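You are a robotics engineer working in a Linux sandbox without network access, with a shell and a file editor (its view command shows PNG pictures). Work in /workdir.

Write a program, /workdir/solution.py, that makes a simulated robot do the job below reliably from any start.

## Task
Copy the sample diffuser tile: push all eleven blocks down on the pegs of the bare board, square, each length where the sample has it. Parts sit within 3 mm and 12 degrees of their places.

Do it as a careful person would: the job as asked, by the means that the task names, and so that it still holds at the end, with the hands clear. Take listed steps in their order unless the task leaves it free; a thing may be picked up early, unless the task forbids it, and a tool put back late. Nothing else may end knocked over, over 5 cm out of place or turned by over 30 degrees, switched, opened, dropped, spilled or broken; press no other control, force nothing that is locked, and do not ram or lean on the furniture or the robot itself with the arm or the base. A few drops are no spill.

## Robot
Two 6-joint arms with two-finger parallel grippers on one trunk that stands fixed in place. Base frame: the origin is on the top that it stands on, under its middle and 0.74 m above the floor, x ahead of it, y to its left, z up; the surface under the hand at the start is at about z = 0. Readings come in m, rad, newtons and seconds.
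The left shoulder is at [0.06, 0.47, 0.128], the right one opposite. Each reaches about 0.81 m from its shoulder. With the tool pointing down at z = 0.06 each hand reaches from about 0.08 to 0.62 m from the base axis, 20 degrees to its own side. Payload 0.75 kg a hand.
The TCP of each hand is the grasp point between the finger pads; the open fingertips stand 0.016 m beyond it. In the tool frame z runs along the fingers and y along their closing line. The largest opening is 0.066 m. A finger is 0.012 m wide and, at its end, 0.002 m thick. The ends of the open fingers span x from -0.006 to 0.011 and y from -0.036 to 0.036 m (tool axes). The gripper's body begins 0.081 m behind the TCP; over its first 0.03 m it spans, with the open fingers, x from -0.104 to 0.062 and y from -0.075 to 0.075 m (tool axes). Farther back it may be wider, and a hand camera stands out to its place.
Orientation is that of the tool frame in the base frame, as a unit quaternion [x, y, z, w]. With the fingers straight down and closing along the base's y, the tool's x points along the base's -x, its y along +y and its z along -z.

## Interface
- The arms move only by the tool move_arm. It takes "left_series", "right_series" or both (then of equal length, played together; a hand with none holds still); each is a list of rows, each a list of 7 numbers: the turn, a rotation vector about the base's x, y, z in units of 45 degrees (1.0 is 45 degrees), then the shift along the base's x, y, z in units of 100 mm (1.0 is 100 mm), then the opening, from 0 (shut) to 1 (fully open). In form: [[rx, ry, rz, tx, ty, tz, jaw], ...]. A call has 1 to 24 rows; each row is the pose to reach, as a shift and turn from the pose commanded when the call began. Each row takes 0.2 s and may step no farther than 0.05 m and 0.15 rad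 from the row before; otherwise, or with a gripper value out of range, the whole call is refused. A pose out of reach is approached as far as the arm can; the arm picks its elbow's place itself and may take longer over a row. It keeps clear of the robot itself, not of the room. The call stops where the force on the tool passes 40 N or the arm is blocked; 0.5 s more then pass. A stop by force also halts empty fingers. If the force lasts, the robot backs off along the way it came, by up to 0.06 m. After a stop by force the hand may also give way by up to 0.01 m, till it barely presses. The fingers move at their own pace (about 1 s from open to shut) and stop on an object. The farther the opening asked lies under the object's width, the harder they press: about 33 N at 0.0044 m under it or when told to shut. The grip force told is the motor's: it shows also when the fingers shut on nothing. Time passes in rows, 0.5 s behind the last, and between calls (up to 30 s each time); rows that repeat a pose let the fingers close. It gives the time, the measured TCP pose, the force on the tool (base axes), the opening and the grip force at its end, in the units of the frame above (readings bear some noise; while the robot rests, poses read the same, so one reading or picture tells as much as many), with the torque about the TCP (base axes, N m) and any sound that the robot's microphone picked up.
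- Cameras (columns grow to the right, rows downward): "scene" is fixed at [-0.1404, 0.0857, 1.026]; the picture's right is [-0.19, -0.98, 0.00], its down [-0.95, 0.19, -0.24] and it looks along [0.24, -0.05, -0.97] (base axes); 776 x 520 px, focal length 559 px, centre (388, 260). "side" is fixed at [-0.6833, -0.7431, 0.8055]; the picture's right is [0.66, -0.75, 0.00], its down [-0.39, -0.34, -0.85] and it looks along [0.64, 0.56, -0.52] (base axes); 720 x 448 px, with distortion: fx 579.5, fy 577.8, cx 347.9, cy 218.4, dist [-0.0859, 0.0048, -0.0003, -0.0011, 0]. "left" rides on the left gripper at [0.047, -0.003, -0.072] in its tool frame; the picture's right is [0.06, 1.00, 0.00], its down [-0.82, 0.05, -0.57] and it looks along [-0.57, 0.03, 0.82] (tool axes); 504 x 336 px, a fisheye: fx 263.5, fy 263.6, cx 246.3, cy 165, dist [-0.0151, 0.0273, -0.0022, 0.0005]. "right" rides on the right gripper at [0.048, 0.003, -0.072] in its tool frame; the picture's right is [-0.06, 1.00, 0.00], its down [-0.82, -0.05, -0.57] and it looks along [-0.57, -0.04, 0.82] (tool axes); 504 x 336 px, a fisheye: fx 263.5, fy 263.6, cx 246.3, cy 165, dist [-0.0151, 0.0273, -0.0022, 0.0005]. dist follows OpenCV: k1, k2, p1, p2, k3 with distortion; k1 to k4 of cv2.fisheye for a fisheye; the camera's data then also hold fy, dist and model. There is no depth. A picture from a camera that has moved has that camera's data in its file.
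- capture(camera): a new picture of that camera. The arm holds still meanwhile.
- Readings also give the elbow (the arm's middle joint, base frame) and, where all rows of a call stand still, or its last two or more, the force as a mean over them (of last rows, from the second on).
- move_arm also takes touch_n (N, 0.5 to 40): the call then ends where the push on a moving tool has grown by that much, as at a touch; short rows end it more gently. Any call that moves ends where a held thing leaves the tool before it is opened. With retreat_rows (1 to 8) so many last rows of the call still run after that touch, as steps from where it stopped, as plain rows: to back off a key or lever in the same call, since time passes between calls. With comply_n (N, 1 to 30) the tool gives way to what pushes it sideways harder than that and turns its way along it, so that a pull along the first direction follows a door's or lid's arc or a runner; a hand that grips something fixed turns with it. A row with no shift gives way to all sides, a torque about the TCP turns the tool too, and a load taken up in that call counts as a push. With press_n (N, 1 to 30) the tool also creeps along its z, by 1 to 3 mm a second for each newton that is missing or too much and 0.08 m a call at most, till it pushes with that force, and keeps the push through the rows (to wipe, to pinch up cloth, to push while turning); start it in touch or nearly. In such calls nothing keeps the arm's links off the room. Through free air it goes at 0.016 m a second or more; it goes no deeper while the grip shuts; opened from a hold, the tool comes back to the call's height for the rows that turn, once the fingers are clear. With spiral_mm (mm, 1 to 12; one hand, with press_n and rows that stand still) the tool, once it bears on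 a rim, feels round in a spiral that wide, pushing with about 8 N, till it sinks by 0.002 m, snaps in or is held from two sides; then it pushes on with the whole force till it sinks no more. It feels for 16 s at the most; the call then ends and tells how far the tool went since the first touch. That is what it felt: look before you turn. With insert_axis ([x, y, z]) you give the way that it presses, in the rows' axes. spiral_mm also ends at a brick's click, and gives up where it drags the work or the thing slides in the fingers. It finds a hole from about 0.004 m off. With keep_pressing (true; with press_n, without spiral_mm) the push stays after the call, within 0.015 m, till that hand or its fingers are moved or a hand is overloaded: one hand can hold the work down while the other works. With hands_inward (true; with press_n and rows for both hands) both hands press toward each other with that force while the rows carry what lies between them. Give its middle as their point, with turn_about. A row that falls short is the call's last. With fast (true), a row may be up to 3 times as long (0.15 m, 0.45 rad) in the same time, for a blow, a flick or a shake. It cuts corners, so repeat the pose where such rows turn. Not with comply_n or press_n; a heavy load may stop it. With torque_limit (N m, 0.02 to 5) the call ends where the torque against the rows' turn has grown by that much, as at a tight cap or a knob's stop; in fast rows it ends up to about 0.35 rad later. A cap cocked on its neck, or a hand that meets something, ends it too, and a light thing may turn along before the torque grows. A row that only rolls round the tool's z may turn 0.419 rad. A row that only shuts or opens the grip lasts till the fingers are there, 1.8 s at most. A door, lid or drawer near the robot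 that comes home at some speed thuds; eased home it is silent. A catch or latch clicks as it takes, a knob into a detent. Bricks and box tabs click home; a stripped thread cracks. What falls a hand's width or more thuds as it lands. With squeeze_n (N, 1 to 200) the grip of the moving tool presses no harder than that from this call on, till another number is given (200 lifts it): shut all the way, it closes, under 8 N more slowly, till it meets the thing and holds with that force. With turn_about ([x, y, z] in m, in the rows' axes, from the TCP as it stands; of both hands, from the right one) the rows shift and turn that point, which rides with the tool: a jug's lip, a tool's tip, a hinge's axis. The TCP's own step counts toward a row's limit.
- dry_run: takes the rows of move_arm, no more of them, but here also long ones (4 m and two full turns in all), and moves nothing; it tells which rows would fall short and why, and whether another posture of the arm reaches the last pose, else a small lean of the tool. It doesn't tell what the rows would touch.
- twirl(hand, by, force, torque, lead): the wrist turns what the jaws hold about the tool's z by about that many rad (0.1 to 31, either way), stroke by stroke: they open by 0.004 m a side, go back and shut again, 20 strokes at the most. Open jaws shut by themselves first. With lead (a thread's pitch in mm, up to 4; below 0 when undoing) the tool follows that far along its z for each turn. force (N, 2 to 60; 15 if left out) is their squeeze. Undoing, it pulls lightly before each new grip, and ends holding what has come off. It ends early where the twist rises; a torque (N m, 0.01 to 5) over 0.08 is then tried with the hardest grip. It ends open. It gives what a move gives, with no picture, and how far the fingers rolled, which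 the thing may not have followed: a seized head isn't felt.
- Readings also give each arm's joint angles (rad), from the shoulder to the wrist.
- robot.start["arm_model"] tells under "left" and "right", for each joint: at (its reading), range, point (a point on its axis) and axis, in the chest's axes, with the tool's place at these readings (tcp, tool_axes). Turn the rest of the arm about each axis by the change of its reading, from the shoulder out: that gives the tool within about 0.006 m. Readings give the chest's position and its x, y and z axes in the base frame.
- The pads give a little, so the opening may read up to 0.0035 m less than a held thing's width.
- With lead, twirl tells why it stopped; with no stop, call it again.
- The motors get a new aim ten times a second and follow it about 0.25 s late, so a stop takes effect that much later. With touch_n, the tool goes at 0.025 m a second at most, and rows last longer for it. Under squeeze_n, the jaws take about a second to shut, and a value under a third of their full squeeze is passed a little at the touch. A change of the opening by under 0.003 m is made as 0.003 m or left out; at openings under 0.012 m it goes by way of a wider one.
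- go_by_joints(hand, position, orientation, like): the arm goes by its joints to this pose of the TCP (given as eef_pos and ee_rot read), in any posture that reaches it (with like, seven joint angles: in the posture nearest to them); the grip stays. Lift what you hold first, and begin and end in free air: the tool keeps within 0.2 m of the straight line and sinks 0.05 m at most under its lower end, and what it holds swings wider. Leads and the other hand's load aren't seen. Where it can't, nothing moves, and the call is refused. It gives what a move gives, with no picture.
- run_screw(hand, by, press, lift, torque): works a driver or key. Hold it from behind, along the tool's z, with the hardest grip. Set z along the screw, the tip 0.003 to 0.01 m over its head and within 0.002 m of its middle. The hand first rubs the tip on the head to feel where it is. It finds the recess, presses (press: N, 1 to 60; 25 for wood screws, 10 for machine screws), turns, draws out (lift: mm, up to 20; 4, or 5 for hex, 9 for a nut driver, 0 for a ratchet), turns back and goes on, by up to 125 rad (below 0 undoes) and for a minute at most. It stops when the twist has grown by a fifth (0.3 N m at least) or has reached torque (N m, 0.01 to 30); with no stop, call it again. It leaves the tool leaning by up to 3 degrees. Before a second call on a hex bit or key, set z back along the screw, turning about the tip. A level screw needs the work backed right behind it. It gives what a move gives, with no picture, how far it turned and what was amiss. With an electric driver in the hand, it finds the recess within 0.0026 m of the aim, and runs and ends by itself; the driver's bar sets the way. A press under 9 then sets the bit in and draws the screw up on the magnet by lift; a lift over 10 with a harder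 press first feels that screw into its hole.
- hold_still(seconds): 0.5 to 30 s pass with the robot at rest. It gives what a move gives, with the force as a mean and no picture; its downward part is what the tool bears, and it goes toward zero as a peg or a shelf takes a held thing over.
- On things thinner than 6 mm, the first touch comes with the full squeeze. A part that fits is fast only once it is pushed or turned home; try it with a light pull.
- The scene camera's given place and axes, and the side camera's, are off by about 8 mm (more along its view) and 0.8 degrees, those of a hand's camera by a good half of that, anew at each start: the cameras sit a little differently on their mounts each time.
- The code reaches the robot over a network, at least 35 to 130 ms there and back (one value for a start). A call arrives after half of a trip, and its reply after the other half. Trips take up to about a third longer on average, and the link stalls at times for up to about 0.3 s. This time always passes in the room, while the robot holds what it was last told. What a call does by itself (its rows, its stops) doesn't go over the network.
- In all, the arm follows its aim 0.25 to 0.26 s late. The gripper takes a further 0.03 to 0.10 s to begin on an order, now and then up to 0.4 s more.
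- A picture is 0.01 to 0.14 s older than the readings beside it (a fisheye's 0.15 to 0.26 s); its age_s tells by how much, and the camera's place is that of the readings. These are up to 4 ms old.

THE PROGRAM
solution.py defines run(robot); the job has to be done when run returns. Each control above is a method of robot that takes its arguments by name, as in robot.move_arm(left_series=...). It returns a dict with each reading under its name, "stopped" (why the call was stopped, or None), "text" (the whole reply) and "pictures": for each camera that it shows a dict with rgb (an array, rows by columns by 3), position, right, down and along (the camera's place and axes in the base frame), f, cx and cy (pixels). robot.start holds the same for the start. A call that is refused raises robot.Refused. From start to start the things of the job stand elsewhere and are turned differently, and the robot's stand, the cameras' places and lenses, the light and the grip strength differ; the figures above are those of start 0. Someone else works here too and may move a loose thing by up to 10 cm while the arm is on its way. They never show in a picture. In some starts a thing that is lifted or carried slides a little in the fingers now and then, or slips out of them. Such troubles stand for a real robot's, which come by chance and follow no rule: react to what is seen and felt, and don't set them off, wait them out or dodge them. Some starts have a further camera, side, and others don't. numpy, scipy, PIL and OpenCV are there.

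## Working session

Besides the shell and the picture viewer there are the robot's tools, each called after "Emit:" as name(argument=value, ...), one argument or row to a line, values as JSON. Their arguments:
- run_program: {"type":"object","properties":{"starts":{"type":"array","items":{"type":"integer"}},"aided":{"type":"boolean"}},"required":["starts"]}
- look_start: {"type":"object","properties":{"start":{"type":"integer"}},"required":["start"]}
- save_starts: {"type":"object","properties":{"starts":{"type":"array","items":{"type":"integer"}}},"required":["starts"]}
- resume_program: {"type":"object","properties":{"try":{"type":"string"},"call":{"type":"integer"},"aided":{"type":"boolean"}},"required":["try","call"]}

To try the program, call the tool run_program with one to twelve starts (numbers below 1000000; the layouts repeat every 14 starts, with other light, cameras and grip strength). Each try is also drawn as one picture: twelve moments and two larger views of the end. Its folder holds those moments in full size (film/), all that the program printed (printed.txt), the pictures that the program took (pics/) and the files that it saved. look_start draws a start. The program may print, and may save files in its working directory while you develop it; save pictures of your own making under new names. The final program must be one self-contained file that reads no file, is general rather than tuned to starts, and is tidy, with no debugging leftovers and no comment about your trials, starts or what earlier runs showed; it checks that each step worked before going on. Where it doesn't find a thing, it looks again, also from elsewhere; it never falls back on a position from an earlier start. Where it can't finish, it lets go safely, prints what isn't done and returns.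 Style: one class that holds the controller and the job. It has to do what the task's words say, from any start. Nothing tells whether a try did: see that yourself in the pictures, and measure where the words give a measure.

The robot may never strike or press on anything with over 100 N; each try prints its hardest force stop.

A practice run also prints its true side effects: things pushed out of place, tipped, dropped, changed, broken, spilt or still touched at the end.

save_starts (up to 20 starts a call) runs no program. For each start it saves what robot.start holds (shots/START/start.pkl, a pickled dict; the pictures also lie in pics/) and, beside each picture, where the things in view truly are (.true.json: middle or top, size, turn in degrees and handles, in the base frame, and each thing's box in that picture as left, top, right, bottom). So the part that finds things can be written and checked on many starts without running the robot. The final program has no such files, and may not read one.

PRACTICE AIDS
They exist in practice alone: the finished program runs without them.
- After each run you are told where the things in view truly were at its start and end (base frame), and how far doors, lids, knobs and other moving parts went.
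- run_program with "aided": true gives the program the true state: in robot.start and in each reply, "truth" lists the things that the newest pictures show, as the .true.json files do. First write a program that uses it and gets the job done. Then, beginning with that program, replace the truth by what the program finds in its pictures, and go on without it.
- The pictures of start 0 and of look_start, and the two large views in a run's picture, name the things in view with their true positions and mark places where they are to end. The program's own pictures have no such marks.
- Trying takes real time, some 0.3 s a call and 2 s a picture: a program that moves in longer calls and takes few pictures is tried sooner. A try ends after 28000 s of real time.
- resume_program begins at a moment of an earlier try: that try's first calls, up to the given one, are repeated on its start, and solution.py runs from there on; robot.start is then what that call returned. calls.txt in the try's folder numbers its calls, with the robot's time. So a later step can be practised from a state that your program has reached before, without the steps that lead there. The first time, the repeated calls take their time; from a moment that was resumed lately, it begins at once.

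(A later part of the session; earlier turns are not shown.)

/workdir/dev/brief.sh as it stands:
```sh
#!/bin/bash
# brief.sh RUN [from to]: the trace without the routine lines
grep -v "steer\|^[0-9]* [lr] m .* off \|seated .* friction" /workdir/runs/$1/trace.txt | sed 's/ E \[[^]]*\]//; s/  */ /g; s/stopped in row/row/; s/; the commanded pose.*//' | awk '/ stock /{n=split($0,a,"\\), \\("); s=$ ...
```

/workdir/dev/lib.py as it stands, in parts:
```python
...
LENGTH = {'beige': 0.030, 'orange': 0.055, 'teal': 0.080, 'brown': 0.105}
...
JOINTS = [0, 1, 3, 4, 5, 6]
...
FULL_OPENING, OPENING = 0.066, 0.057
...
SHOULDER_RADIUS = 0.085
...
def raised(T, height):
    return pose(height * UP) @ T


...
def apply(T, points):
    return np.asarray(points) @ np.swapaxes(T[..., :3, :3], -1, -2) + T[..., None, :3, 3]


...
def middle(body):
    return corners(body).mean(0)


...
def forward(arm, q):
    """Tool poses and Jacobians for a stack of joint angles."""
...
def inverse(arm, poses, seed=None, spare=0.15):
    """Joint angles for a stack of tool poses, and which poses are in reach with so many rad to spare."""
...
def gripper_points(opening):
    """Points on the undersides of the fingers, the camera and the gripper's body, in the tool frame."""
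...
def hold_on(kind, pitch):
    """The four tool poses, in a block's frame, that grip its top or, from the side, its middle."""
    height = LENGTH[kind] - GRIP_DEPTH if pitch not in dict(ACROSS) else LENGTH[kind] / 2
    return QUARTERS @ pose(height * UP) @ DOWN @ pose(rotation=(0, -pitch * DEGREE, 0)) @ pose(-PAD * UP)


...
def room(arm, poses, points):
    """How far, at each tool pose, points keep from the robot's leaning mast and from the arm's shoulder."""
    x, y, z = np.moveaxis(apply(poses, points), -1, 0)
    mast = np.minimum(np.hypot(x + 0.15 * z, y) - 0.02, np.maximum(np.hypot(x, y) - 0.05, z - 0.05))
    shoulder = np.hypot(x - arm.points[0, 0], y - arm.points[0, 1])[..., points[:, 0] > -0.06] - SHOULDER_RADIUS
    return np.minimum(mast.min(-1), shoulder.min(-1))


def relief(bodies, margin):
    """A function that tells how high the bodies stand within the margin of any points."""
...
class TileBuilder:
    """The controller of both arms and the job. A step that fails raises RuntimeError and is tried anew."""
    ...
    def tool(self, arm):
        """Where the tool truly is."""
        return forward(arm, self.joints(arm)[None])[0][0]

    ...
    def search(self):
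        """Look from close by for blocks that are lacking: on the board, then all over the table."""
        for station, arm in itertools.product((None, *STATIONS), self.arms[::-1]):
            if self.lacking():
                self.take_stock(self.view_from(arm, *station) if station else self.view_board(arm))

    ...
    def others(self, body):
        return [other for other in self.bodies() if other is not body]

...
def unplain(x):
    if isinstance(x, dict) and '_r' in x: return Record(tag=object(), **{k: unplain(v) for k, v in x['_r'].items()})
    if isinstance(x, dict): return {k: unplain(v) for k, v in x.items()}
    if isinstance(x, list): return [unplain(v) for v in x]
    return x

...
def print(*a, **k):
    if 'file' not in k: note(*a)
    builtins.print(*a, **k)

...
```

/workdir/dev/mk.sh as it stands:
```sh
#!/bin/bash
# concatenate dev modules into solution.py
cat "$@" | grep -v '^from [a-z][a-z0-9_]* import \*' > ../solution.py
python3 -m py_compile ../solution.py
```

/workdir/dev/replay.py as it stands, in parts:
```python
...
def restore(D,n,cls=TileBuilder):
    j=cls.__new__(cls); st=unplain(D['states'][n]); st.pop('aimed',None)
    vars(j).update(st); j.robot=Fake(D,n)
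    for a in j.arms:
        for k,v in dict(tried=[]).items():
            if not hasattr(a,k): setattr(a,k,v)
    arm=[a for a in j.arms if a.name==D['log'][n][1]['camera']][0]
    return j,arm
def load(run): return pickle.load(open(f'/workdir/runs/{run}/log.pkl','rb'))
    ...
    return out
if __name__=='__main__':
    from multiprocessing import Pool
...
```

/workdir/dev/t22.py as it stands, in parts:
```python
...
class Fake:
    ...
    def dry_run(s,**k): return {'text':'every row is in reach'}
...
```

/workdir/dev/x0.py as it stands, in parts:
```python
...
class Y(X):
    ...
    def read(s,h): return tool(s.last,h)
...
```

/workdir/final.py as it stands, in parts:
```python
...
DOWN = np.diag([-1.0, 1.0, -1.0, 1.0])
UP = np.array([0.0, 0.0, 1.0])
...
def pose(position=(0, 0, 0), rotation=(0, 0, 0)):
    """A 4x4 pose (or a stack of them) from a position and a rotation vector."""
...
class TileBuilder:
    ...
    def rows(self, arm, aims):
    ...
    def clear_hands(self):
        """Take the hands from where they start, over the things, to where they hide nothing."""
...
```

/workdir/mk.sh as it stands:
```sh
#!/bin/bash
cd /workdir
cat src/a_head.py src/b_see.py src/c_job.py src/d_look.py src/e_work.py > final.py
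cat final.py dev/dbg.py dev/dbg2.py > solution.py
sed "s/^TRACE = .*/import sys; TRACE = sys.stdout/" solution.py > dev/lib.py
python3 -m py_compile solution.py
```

```bash
cd /workdir; dev/brief.sh 026_start42 76 140 170 | grep -v dry_run; cd dev; cat > t44.py <<'E'
from replay import *
D=load(sys.argv[1]); n=int(sys.argv[2])
st=unplain(D['end']); j=TileBuilder.__new__(TileBuilder); vars(j).update(st)
for k in range(n-2,n+2):
    name,kw,rep=D['log'][k]
    for a in j.arms:
        if a.name+'_series' in kw or kw.get('hand')==a.name:
            q=np.array(rep[a.name+'_joint angles'])[JOINTS]; T=forward(a,q[None])[0][0]
            builtins.print(k,name,len(kw.get(a.name+'_series',[])),'tcp',T[:3,3]*1e3,'x',T[:3,0],'z',T[:3,2],'F',rep[a.name+'_contact_force'],'elbow',rep[a.name+'_elbow'],'q',q)
            if kw.get(a.name+'_series'): builtins.print(np.array(kw[a.name+'_series'])[::2,:6])
E
python3 t44.py 026_start42 122
```

```text
== move left beige [250.99 40.77] cell None cost 2.6 pitch 90 13.9s
 target [400.61 139.39 18. ] axis [-0.71 0.71 0. ]
175 l m 0.94/450 b0.92 F [-1. 4. -1.] 0.1s
== move left beige [271.96 19.92] cell None cost 2.7 pitch 90 9.8s
 target [330. 165. 18.] axis [-0. -1. 0.]
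198 l m 0.95/668 b0.94 pick err [ 4.16 -6.07 69.68 -0.57 -0.45 -0.09] seen 0.99 hole 0.00 F [-1. 2. -0.] 0.1s
200 l m 0.96/571 b0.94 pick err [ 0.14 1.89 29.3 0.22 -0.12 0.42] seen 0.99 hole 0.00 F [ 0. -1. 1.] 0.2s
202 l m 0.95/526 b0.92 pick err [-0.32 0.76 -0.92 -0.04 -0.24 -0.15] seen 0.99 hole 0.00 F [-0. -1. 1.] 0.1s
203 gripped 0.0353 31.7
206 l m 0.91/75 b0.33 held 0.96 foot [15.9 0.04 8.27] low 32.1 F [ 1. -2. -1.] 0.1s
208 l m 0.96/51 b0.33 held 0.97 foot [15.96 0.06 8.21] low 11.4 F [-0. 0. 1.] 0.1s
212 l m 0.97/247 b0.89 F [ 0. -0. -2.] 0.1s
== move left beige [310.68 317.92] cell None cost 2.4 pitch 55 1.7s
 target [330. 330. 0.] axis [0. 0. 1.]
218 l m 0.89/272 b0.58 pick err [ 6.64 -3.16 75.11 -0.83 -0.62 -1.26] seen 1.00 hole 0.00 F [ 2. -1. 0.] 0.1s
220 l m 0.97/181 b0.00 pick err [-0.2 0.86 30.71 -0.2 -0.04 -0.32] seen 1.00 hole 0.00 F [-0. 1. 2.] 0.1s
221 move_arm ["left hand out of reach, approached as far as the arm can: row 1 (row 1: the arm would meet the robot's body; short by 0.015 m and 0.017 rad)"]
Trouble: the left arm was stopped on its way
226 stock 9: 'be-', 299, 331, 18 'be-', 330, 147, 18)]
120 move_arm 20 tcp [258.78 471.16 268.5 ] x [-1.    0.02 -0.02] z [ 0.02  0.03 -1.  ] F [-1.7, -0.4, -2.0] elbow [-0.0401, 0.472, 0.4172] q [ 0.02 -0.53  1.93 -0.03  1.73  0.  ]
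[[ 0.   -0.02  0.    0.06  0.01  0.26]
 [ 0.02 -0.15 -0.16  0.36  0.1   0.63]
 [ 0.06 -0.28 -0.36  0.69  0.21  0.6 ]
 [ 0.1  -0.42 -0.56  0.99  0.36  0.72]
 [ 0.17 -0.56 -0.75  1.24  0.56  0.8 ]
 [ 0.26 -0.68 -0.95  1.43  0.86  1.05]
 [ 0.38 -0.75 -1.16  1.55  1.26  1.29]
 [ 0.51 -0.76 -1.37  1.6   1.78  1.54]
 [ 0.61 -0.71 -1.55  1.57  2.32  1.78]
 [ 0.65 -0.6  -1.71  1.54  2.88  1.98]]
122 move_arm 11 tcp [299.61 298.03  73.12] x [-0.9   0.    0.44] z [-0.44  0.   -0.9 ] F [-0.8, -0.9, 2.8] elbow [0.162, 0.416, 0.4111] q [0.48 0.19 1.94 0.21 1.43 0.41]
[[-0.03  0.09 -0.02  0.01 -0.2  -0.28]
 [-0.07  0.23 -0.04  0.06 -0.55 -0.72]
 [-0.09  0.38 -0.05  0.1  -0.9  -1.16]
 [-0.08  0.51 -0.05  0.21 -1.27 -1.56]
 [-0.04  0.66 -0.02  0.25 -1.61 -2.  ]
 [-0.01  0.73 -0.01  0.27 -1.79 -2.23]]
123 go_by_joints 0 tcp [299.19 297.37  73.16] x [-0.9   0.    0.44] z [-0.44  0.   -0.9 ] F [-3.3, 0.8, 1.0] elbow [0.162, 0.416, 0.4111] q [0.48 0.19 1.94 0.21 1.43 0.41]
```

```bash
cd /workdir; dev/brief.sh 026_start22 1 200 150 | grep -v "dry_run\|pick err.*seen \(0.9\|1.0\).* hole -\?0.0"; cd dev; cat > t45.py <<'E'
from replay import *
D=load(sys.argv[1])
j=TileBuilder.__new__(TileBuilder); vars(j).update(unplain(D['end']))
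kind=next(filter(j.open_cells,LENGTH))
for b in j.loose:
    if b.kind!=kind: continue
    builtins.print(kind,middle(b)*1e3,'axis',b.T[:3,2],'x',b.T[:3,0],'inv',b.inverted,'tumbled',b.tumbled,'unk',b.hole_unknown)
    for arm in j.arms:
      for pitch in range(-120,121,15):
        poses=b.T@hold_on(kind,pitch); q,ok=inverse(arm,poses); ok2=inverse(arm,raised(poses,.07),q)[1]
        pts=apply(poses,gripper_points(OPENING)); tight=(pts[...,2]-relief(j.others(b),.005)(pts)).min(1); own=np.minimum(*[room(arm,raised(poses,h),gripper_points(OPENING)) for h in (0,.07)])
        s=' '.join('%d:%s t%d o%d lean%d'%(i,'R' if ok[i] and ok2[i] else '-',tight[i]*1e3,own[i]*1e3,np.degrees(np.arccos(-poses[i,2,2]))) for i in range(4) if poses[i,2,2]<-.5 and ok[i])
        if s: builtins.print(arm.name[0],pitch,s)
E
for s in 22 33 42; do python3 t45.py 026_start$s; done
```

```text
5 stock 12: 'be', 441, 300, 15)]
7 l m 0.96/762 b0.95 F [-2. 6. -1.] 0.2s
10 r m 0.95/613 b0.96 F [-1. -2. -2.] 0.3s
pattern te be br or be br - te or be te be scenery 17 carton [array([535., 450.])] mounts [array([-1.23, -2.23, -2.11]), array([-7.22, 4.29, 6.6 ])]
== move left beige [199.92 259.18] cell 1 cost 2.2 pitch 0 2.1s
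20 gripped 0.0352 33.0
Trouble: dropped on purpose
25 stock 11: 'be', 447, 300, 15)]
== move left beige [135.89 222.85] cell 1 cost 2.3 pitch 0 1.5s
37 gripped 0.0352 33.3
51 l m 0.96/576 b0.96 F [ 0. 1. -3.] 0.1s
== move right beige [ 188.19 -331.43] cell 11 cost 5.3 pitch 0 1.2s
60 gripped 0.0354 33.0
74 r m 0.87/806 b0.84 F [ 1. 1. -1.] 0.2s
== move right beige [ 7.07 -324.17] cell 4 cost 6.5 pitch 0 0.8s
86 gripped 0.0352 32.9
Trouble: dropped on purpose
91 stock 9: 'be', 188, 69, 15)]
== move left beige [188.48 69.22] cell 4 cost 4.4 pitch 0 0.7s
99 gripped 0.0352 33.3
139 l m 0.96/749 b0.94 F [-1. 1. -1.] 0.1s
== move left beige [447.5 300.35] cell 9 cost 7.3 pitch 12 0.5s
142 l m 0.20/99 b0.00 pick err [-1.66 -8.15 72.3 -0.81 -0.42 -0.99] seen 0.20 hole 0.00 F [-3. -1. -1.] 0.2s
142 stock 7: 'br', 193, -264, 52)]
Trouble: the beige block is not as it was
145 stock 7: 'br', 192, -262, 52)]
147 r m 0.96/663 b0.96 F [-2. -3. -2.] 0.1s
147 stock 8: 'be-*', 144, -75, 36)]
== move left beige [134.72 -86.32] cell None cost 2.3 pitch 90 7.8s
 target [210. 165. 18.] axis [0. 1. 0.]
152 l m 0.94/904 b0.91 F [-1. 4. -1.] 0.2s
Trouble: the beige block is the wrong way round
155 stock 8: 'be-*', 143, -75, 35)]
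Trouble: no beige block can be brought to its place
156 stock 8: 'be-*', 143, -75, 36)]
Trouble: no beige block can be brought to its place
157 stock 8: 'be-*', 143, -75, 36)]
Trouble: no beige block can be brought to its place
158 stock 8: 'be-*', 143, -75, 36)]
Trouble: no beige block can be brought to its place
159 stock 8: 'be-*', 143, -75, 36)]
Trouble: no beige block can be brought to its place
160 stock 8: 'be-*', 143, -75, 36)]
Trouble: no beige block can be brought to its place
Not done: 1 beige still to be seated.
Not done: 2 orange still to be seated.
Not done: 3 teal still to be seated.
Not done: 2 brown still to be seated.
beige [143.15 -75.33  36.05] axis [-0.62 -0.79  0.01] x [ 0.79 -0.62 -0.  ] inv False tumbled True unk False
l -120 1:R t-1 o62 lean30
l -105 1:R t-1 o58 lean15
l -90 1:R t0 o55 lean0
l -75 1:- t1 o55 lean14
l 75 3:- t1 o56 lean14
l 90 3:R t0 o55 lean0
l 105 3:R t-1 o56 lean15
l 120 3:R t-1 o60 lean30
r -120 1:R t-1 o62 lean30
r -105 1:R t-1 o58 lean15
r -90 1:R t0 o55 lean0
r -75 1:R t1 o55 lean14
r -60 1:R t-1 o48 lean29
r -45 1:R t-21 o46 lean44
r -30 1:R t-50 o47 lean59
r 30 3:R t-70 o47 lean59
r 45 3:R t-38 o46 lean44
r 60 3:R t-6 o48 lean29
r 75 3:R t1 o56 lean14
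r 90 3:R t0 o55 lean0
r 105 3:R t-1 o56 lean15
r 120 3:R t-1 o60 lean30
orange [ 35.9 -79.4  18. ] axis [ 0.13 -0.99 -0.  ] x [-0.  0. -1.] inv False tumbled False unk True
l -120 2:R t10 o-17 lean29
l 90 0:R t11 o3 lean0
l 105 0:R t10 o-4 lean14
l 120 0:R t10 o-17 lean29
r -120 2:R t10 o-17 lean29
r -105 2:R t10 o-11 lean14
r -90 2:R t11 o-18 lean0
r -75 2:R t8 o3 lean15
r -60 2:R t-7 o35 lean30
r 45 0:- t-19 o39 lean45
r 60 0:- t-10 o39 lean30
beige [ 60.98 -49.57  15.  ] axis [ 0. -0.  1.] x [ 0.94  0.33 -0.  ] inv True tumbled False unk False
l -60 1:R t-133 o-30 lean59
l -45 0:R t-41 o0 lean45 1:R t-98 o-20 lean44 2:R t6 o-23 lean44
l -30 0:R t-5 o-1 lean30 1:R t-62 o-14 lean29 2:R t8 o-21 lean29
l -15 0:R t8 o-7 lean15 1:R t-28 o-6 lean14 2:R t8 o-15 lean14 3:R t-28 o11 lean15
l 0 0:R t10 o-9 lean0 1:R t2 o-3 lean0 2:R t10 o-9 lean0 3:R t2 o0 lean0
l 15 0:R t8 o-15 lean14 1:R t0 o0 lean15 2:R t8 o-6 lean15 3:R t0 o-5 lean14
l 30 0:R t8 o-19 lean29 2:R t8 o-3 lean30 3:R t-2 o-14 lean29
l 45 0:R t8 o-21 lean44 2:R t-7 o0 lean45 3:R t-4 o-16 lean44
l 60 3:R t-6 o-26 lean59
r -60 2:R t-28 o-31 lean59
r -45 0:R t-41 o0 lean45 1:- t-98 o-20 lean44 2:R t6 o-23 lean44 3:R t-98 o10 lean45
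r -30 0:R t-5 o-1 lean30 1:R t-62 o-14 lean29 2:R t8 o-21 lean29 3:R t-62 o10 lean30
r -15 0:R t8 o-7 lean15 1:R t-28 o-6 lean14 2:R t8 o-15 lean14 3:R t-28 o11 lean15
r 0 0:R t10 o-9 lean0 1:R t2 o-3 lean0 2:R t10 o-9 lean0 3:R t2 o0 lean0
r 15 0:R t8 o-15 lean14 1:R t0 o0 lean15 2:R t8 o-6 lean15 3:R t0 o-5 lean14
r 30 0:R t8 o-19 lean29 1:R t-41 o10 lean30 2:R t8 o-3 lean30 3:R t-2 o-14 lean29
r 45 0:R t8 o-21 lean44 1:R t-68 o10 lean45 2:R t-7 o0 lean45 3:- t-4 o-16 lean44
r 60 0:R t0 o-29 lean59
```

```bash
cd /workdir; cat final.py > solution.py; cat >> solution.py <<'E'

def run(robot):
    import pickle, re
    j = TileBuilder(robot); j.clear_hands(); rng = np.random.default_rng(1); out = []
    while len(out) < 1400:
        arm = j.arms[len(out) % 2]
        near_mast = len(out) % 7 < 2
        p = np.array([rng.uniform(-.05, .13), rng.uniform(-.03, .16), rng.uniform(.015, .08)]) if near_mast else np.array([rng.uniform(0, .42), rng.uniform(.1, .5), rng.uniform(.015, .08)])
        a = rng.uniform(0, 6.283); lean = rng.uniform(0, .7 if near_mast else 1.0)
        T = pose(p * (1, arm.side, 1), (lean * np.cos(a), lean * np.sin(a), 0)) @ pose(rotation=rng.uniform(-3.14, 3.14) * UP) @ DOWN
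        q, ok = inverse(arm, T[None])
        if not ok[0] or apply(T, gripper_points(OPENING))[:, 2].min() < 0: continue
        away = pose((0.06, 0.06 * arm.side, 0) if near_mast else (0.05, -0.03 * arm.side, 0))
        high, ok = inverse(arm, (away @ raised(T, .1))[None], q)
        if not ok[0]: continue
        path = np.r_[np.linspace(arm.aim, high[0], 9)[1:], np.linspace(high[0], q[0], 13)[1:]]
        try: text = robot.dry_run(**j.rows(arm, path))['text']
        except robot.Refused as e: continue
        out.append((arm.name, path, text))
    pickle.dump((out, robot.start), open('probe.pkl', 'wb'))
E
```

```text
(no output)
```

Emit:
run_program(
  starts=[3],
  aided=true,
)

```text
start 3: the program ran to its end; ended at 88 s after 1404 calls; force stops 0; side effects: none; picture: runs/027_start3/film.png
truly, at the start (base frame, m): pegged diffuser board middle [0.159, -0.049, 0.015], turned -114.0 degrees; medium diffuser block middle [0.002, 0.092, 0.028], turned -124.0 degrees; short diffuser block middle [0.136, -0.329, 0.015], turned -110.0 degrees; long diffuser block middle [0.002, -0.117, 0.04], turned -64.0 degrees; short diffuser block middle [0.098, 0.246, 0.015], turned -97.0 degrees; short diffuser block middle [0.204, -0.375, 0.015], turned -86.0 degrees; extra long diffuser block middle [0.095, 0.153, 0.053], turned -97.0 degrees; long diffuser block middle [0.174, 0.111, 0.04], turned -97.0 degrees; long diffuser block middle [0.03, -0.213, 0.04], turned -83.0 degrees; short diffuser block middle [0.219, 0.215, 0.015], turned -96.0 degrees; extra long diffuser block middle [0.233, -0.266, 0.053], turned -91.0 degrees; medium diffuser block middle [0.2, -0.209, 0.028], turned -76.0 degrees; sample diffuser tile middle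 [0.4, 0.008, 0.062], turned -126.0 degrees; offcuts carton middle [0.5, 0.408, 0.06], turned -86.0 degrees; sample sign middle [0.393, -0.321, 0.107], turned -109.0 degrees
truly, at the end (base frame, m): pegged diffuser board middle [0.159, -0.049, 0.015], turned -114.0 degrees; medium diffuser block middle [0.002, 0.092, 0.028], turned -124.0 degrees; short diffuser block middle [0.136, -0.329, 0.015], turned -110.0 degrees; long diffuser block middle [0.002, -0.117, 0.04], turned -64.0 degrees; short diffuser block middle [0.098, 0.246, 0.015], turned -97.0 degrees; short diffuser block middle [0.204, -0.375, 0.015], turned -86.0 degrees; extra long diffuser block middle [0.095, 0.153, 0.053], turned -97.0 degrees; long diffuser block middle [0.174, 0.111, 0.04], turned -97.0 degrees; long diffuser block middle [0.03, -0.213, 0.04], turned -83.0 degrees; short diffuser block middle [0.219, 0.215, 0.015], turned -96.0 degrees; extra long diffuser block middle [0.233, -0.266, 0.053], turned -91.0 degrees; medium diffuser block middle [0.2, -0.209, 0.028], turned -76.0 degrees; sample sign middle [0.393, -0.321, 0.107], turned -109.0 degrees; offcuts carton middle [0.5, 0.408, 0.06], turned -86.0 degrees
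```

```bash
cd /workdir; ./mk.sh; cd dev; cat > t46.py <<'E'
from replay import *
import re,collections
out,start=pickle.load(open('../runs/027_start3/probe.pkl','rb'))
j=TileBuilder(Record(start=start)); A={a.name:a for a in j.arms}
why=collections.Counter(); S=[]
for name,path,text in out:
    m=re.search(r'\(row (\d+): (.*?);',text)
    why[m[2] if m else 'ok']+=1
    if m and 'body' not in m[2]: continue
    k=int(m[1])-1 if m else None
    if k is not None and k<8: why['early']+=1; continue
    S.append((name,path[-1] if k is None else path[k],k is not None,None if k is None else path[k-1]))
if __name__=='__main__':
    builtins.print(why); a=A['left']; builtins.print(a.points,a.axes,a.limits,a.at,a.home)
    builtins.print([t[:400] for _,_,t in out if 'short' in t][:3])
    import matplotlib; matplotlib.use('Agg'); import matplotlib.pyplot as plt
    fig,ax=plt.subplots(2,3,figsize=(16,10)); ax=ax.ravel(); R=[]
    for name,q,bad,_ in S:
        a=A[name]; T=forward(a,q[None])[0][0]; P=apply(T,gripper_points(OPENING)); x,y,z=P.T
        mast=np.minimum(np.hypot(x+.15*z,y)-.02,np.maximum(np.hypot(x,y)-.05,z-.05)).min()
        sh=(np.hypot(x-a.points[0,0],y-a.points[0,1])[gripper_points(OPENING)[:,0]>-.06]-SHOULDER_RADIUS).min()
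        R.append((bad,mast,sh,q[1],q[2],q[3],q[4]*a.side,q[5]*a.side,P[:,2].min()))
    R=np.array(R); c=np.where(R[:,0],'r','g'); far=R[:,1]>.04
    ax[0].scatter(R[:,1],R[:,2],c=c,s=8); ax[0].set_title('mast, shoulder')
    far2=far&(R[:,2]>.03)
    for k,(u,v,t) in enumerate([(3,4,'q1 q2'),(4,5,'q2 q3'),(5,6,'q3 q4'),(6,7,'q4 q5'),(2,8,'sh low')],1): ax[k].scatter(R[far2,u],R[far2,v],c=c[far2],s=8); ax[k].set_title(t)
    plt.tight_layout(); plt.savefig('../tmp/p.png',dpi=80)
E
python3 t46.py
```

```text
Counter({'ok': 1062, "the arm would meet the robot's body": 338, 'early': 24})
[[0.06 0.47 0.08]
 [0.06 0.47 0.13]
 [0.15 0.41 0.41]
 [0.32 0.3  0.41]
 [0.4  0.25 0.41]
 [0.4  0.25 0.31]] [[ 0.    0.   -1.  ]
 [ 0.55  0.84  0.  ]
 [ 0.55  0.84  0.  ]
 [-0.84  0.55  0.01]
 [ 0.55  0.84 -0.  ]
 [ 0.02 -0.01  1.  ]] [[-3.05  3.05]
 [-1.82  1.22]
 [ 0.03  3.11]
 [-3.05  3.05]
 [-1.83  2.2 ]
 [-3.05  3.05]] [0.58 0.17 1.41 0.   1.59 0.57] [[-1.    0.01 -0.02  0.4 ]
 [ 0.01  1.    0.01  0.25]
 [ 0.02  0.01 -1.    0.21]
 [ 0.    0.    0.    1.  ]]
["left hand would fall short: row 16, 17, 18, 19, 20 (row 16: the arm would meet the robot's body; short by 0.01 m and 0.0 rad; no clear posture reaches the last pose from here)", "left hand would fall short: row 13, 14, 15, 16, 17, 18, 19, 20 (row 13: the arm would meet the robot's body; short by 0.008 m and 0.0 rad; no clear posture reaches the last pose from here; it does with the tool turned by [-0.209, 0.087, -0.122] rad about the base axes)", "left hand would fall short: row 11, 12, 13, 14, 15, 16, 17, 18, 19, 20 (row 11: the arm would meet the robot's body; short by 0.007 m and 0.0 rad; no clear posture reaches the last pose from here)"]Traceback (most recent call last):
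  File "/workdir/dev/t46.py", line 16, in <module>
    import matplotlib; matplotlib.use('Agg'); import matplotlib.pyplot as plt
    ^^^^^^^^^^^^^^^^^
ModuleNotFoundError: No module named 'matplotlib'
```

```bash
cd /workdir/dev; python3 - <<'E'
s=open('t46.py').read()
s=s[:s.index("if __name__")]
s+='''
G=gripper_points(OPENING); R=[]; TT=[]
for name,q,bad,_ in S:
    a=A[name]; T=forward(a,q[None])[0][0]; P=apply(T,G); x,y,z=P.T
    mast=np.minimum(np.hypot(x+.15*z,y)-.02,np.maximum(np.hypot(x,y)-.05,z-.05)).min()
    sh=(np.hypot(x-a.points[0,0],y-a.points[0,1])[G[:,0]>-.06]-SHOULDER_RADIUS).min()
    R.append((bad,mast,sh,q[1],q[2],q[3],q[4],q[5],P[:,2].min(),a.side)); TT.append(T)
R=np.array(R); TT=np.array(TT); bad=R[:,0]>0
if __name__=='__main__':
    P=builtins.print
    for nm,col,sel in (('mast',1,R[:,2]>.05),('shoulder',2,R[:,1]>.05)):
        P(nm,[(round(lo*1e3),int((m&bad).sum()),int((m&~bad).sum())) for lo in np.arange(-.04,.1,.01) for m in [sel&(R[:,col]>=lo)&(R[:,col]<lo+.01)]])
    far=(R[:,1]>.04)&(R[:,2]>.03); P(far.sum(),(far&bad).sum())
    for r,T in list(zip(R[far&bad],TT[far&bad]))[:25]: P(r[1:3]*1e3,r[3:8],r[8]*1e3//1,r[9],T[:3,3]*1e3//1,T[:3,2],T[:3,0])
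'''
open('t46.py','w').write(s)
E
python3 t46.py
```

```text
mast [(-40, 0, 0), (-30, 0, 0), (-20, 51, 1), (-10, 59, 11), (0, 24, 25), (10, 9, 40), (20, 7, 44), (30, 0, 48), (40, 0, 60), (50, 0, 37), (60, 0, 36), (70, 0, 26), (80, 0, 28), (90, 0, 16), (100, 0, 18)]
shoulder [(-40, 17, 0), (-30, 22, 1), (-20, 28, 3), (-10, 24, 11), (0, 18, 17), (10, 8, 16), (20, 11, 24), (30, 0, 38), (40, 0, 32), (50, 0, 29), (60, 0, 24), (70, 1, 29), (80, 0, 30), (90, 0, 41), (100, 0, 30)]
822 1
[422.2  72.1] [-0.04  2.62  1.    1.02  2.01] 4.0 -1.0 [ 290. -434.   38.] [ 0.25  0.68 -0.69] [ 0.97 -0.19  0.16]
```

```bash
cd /workdir/dev; python3 t44.py 026_start42 221 | cut -c1-230 | head -12; python3 - <<'E'
from replay import *
D=load('026_start42')
for k in range(212,219):
    name,kw,rep=D['log'][k]; builtins.print(k,name,rep['text'][:200] if name=='dry_run' else '')
j,arm=restore(D,220)
T=j.tool(arm); builtins.print(T,room(arm,T,gripper_points(OPENING)),room(arm,raised(T,-.03),gripper_points(OPENING)), arm.q, arm.aim)
E
```

```text
219 move_arm 3 tcp [291.94 335.98  52.06] x [ 0.54 -0.62  0.56] z [ 0.42 -0.38 -0.83] F [-0.5, 0.6, 1.8] elbow [0.0111, 0.4891, 0.4291] q [ 0.37 -0.37  2.73  0.78  0.3   1.98]
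[[ 0.02  0.02 -0.01 -0.06 -0.   -0.27]
 [ 0.03  0.03 -0.   -0.09  0.02 -0.49]]
221 move_arm 3 tcp [291.54 335.83  51.74] x [ 0.54 -0.62  0.56] z [ 0.42 -0.38 -0.82] F [0.3, 0.0, 1.5] elbow [0.0111, 0.4891, 0.4291] q [ 0.37 -0.37  2.73  0.79  0.3   1.97]
[[ 0.01  0.01 -0.   -0.01  0.01 -0.16]
 [ 0.02  0.03  0.01 -0.02  0.03 -0.32]]
222 go_by_joints 0 tcp [290.9  336.62  50.9 ] x [ 0.54 -0.62  0.56] z [ 0.41 -0.38 -0.83] F [0.7, 0.3, -0.5] elbow [0.0111, 0.4891, 0.4291] q [ 0.37 -0.37  2.73  0.78  0.3   1.98]
212 capture 
213 dry_run left hand would fall short: row 12 (row 12: the arm would meet the robot's body; short by 0.005 m and 0.035 rad; another posture of the arm reaches the last pose)
214 dry_run left hand would fall short: row 12 (row 12: the arm would meet the robot's body; short by 0.005 m and 0.035 rad; another posture of the arm reaches the last pose)
215 dry_run every row is in reach
216 move_arm 
217 move_arm 
218 capture 
[[ 0.58 -0.71  0.41  0.3 ]
 [-0.58 -0.71 -0.41  0.34]
 [ 0.57  0.   -0.82  0.06]
 [ 0.    0.    0.    1.  ]] 0.032095790736651544 0.032095790736651544 [ 0.37 -0.37  2.73  0.78  0.3   1.98] [ 0.37 -0.37  2.73  0.77  0.3   1.99]
```

```bash
cd /workdir/dev; cat > t47.py <<'E'
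from t46 import *
from scipy.optimize import minimize
P=builtins.print
sel=(R[:,1]>.03)&(R[:,2]>.005)
P([(round(lo,2),int((m&bad).sum()),int((m&~bad).sum())) for lo in np.arange(2,3.1,.1) for m in [sel&(R[:,4]>=lo)&(R[:,4]<lo+.1)]])
# add the last good rows
rows=[(n,q,b) for n,q,b,_ in S]+[(n,p,False) for n,_,b,p in S if b]
T=np.array([forward(A[n],q[None])[0][0] for n,q,_ in rows]); y=np.array([b for *_,b in rows]); side=np.array([A[n].side for n,_,_ in rows])
G=gripper_points(OPENING)
W=apply(T,G); W[...,1]*=side[:,None]
def loss(d,m): return np.log1p(np.exp(np.clip(np.where(y[m],d,-d)/.003,-30,6))).mean()
ms=np.hypot(W[...,0],W[...,1]).min(1)<.13
def mast(p,W=W[ms]):
    x,yy,z=np.moveaxis(W,-1,0); yy=yy*side[ms,None]
    return np.minimum(np.hypot(x+p[0]*z-p[4],yy+p[5]*z)-p[1],np.maximum(np.hypot(x,yy)-p[2],z-p[3])).min(1)
p=np.array([.15,.02,.05,.05,0.001,0.01]); P('mast',ms.sum(),loss(mast(p),ms))
r=minimize(lambda p:loss(mast(p),ms),p,method='Nelder-Mead'); P(r.x*1e3,r.fun); d=mast(r.x); P(np.percentile(d[y[ms]],[50,90,97,100])*1e3,np.percentile(d[~y[ms]],[0,3,10])*1e3)
k=np.hypot(W[ms][...,0]+.15*W[ms][...,2],W[ms][...,1]).argmin(1); d0=mast(p)
for i in np.flatnonzero(y[ms]&(d0>.01))[:14]: P('bad',round(d0[i]*1e3),G[k[i]]*1e3,W[ms][i,k[i]]*1e3)
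for i in np.flatnonzero(~y[ms]&(d0<-.008))[:14]: P('ok',round(d0[i]*1e3),G[k[i]]*1e3,W[ms][i,k[i]]*1e3)
E
python3 t47.py
```

```text
[(np.float64(2.0), 0, 100), (np.float64(2.1), 0, 108), (np.float64(2.2), 0, 107), (np.float64(2.3), 5, 109), (np.float64(2.4), 11, 87), (np.float64(2.5), 5, 72), (np.float64(2.6), 4, 46), (np.float64(2.7), 3, 13), (np.float64(2.8), 1, 1), (np.float64(2.9), 0, 0), (np.float64(3.0), 0, 0)]
mast 648 0.6054285454126274
[171.32  12.74  36.2   95.55   0.83   7.84] 0.40553882336367614
[-2.61  7.97 14.28 29.78] [-15.3   -5.9   -0.44]
bad 20 [-104.    0.  -81.] [  4.96  32.78 115.39]
bad 12 [-23.  -51.5 -34. ] [  5.55  25.8  110.01]
bad 17 [ 5.  30.5 16. ] [33.63 -1.39 68.27]
bad 13 [-35. -75. -81.] [ -1.58 -23.61 172.35]
bad 23 [ -40.   40. -200.] [-29.23  45.44 223.82]
bad 11 [-104.   40.  -81.] [-2.46 30.52 76.94]
bad 20 [ -8.6 -34.7   6. ] [16.36 28.13 92.15]
bad 16 [-104.  -20.  -81.] [-13.53  34.96 122.47]
bad 13 [-17.5  75.  -81. ] [ 18.58 -11.82 102.72]
bad 22 [-104.  -20.  -81.] [-17.29  40.79 137.42]
bad 26 [-104.    0.  -81.] [ 25.41  20.52 109.11]
bad 12 [ -40.   40. -200.] [-64.66  -7.28 227.13]
bad 21 [  0. -75. -81.] [ 14.6    8.88 176.71]
bad 19 [-104.   20.  -81.] [ 17.35   4.66 149.43]
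ok -15 [-67.11 -40.   -81.  ] [-16.91   4.95 140.58]
ok -10 [-104.  -40.  -81.] [-14.02   6.57 158.36]
ok -12 [  40.  -40. -200.] [-36.13  -9.15 220.77]
ok -18 [-85.56 -40.   -81.  ] [-28.45  -1.75 180.44]
ok -9 [-104.  -40.  -81.] [ -5.71   3.34 111.27]
ok -12 [-104.  -40.  -81.] [-14.23  -4.   149.62]
ok -8 [-35.    56.25 -81.  ] [-25.7   13.23 203.89]
ok -12 [-67.11  40.   -81.  ] [-15.19   3.37 146.72]
ok -15 [-85.56  40.   -81.  ] [-23.44   3.09 144.01]
ok -16 [ 62. -40. -81.] [-22.85   1.96 157.56]
ok -13 [-85.56  40.   -81.  ] [-23.09   7.88 180.19]
ok -12 [-35. -75. -81.] [-31.59  10.   242.19]
ok -9 [ 62. -40. -81.] [-13.32   8.91 117.75]
ok -10 [-67.11  40.   -81.  ] [-20.41   8.55 151.07]
```

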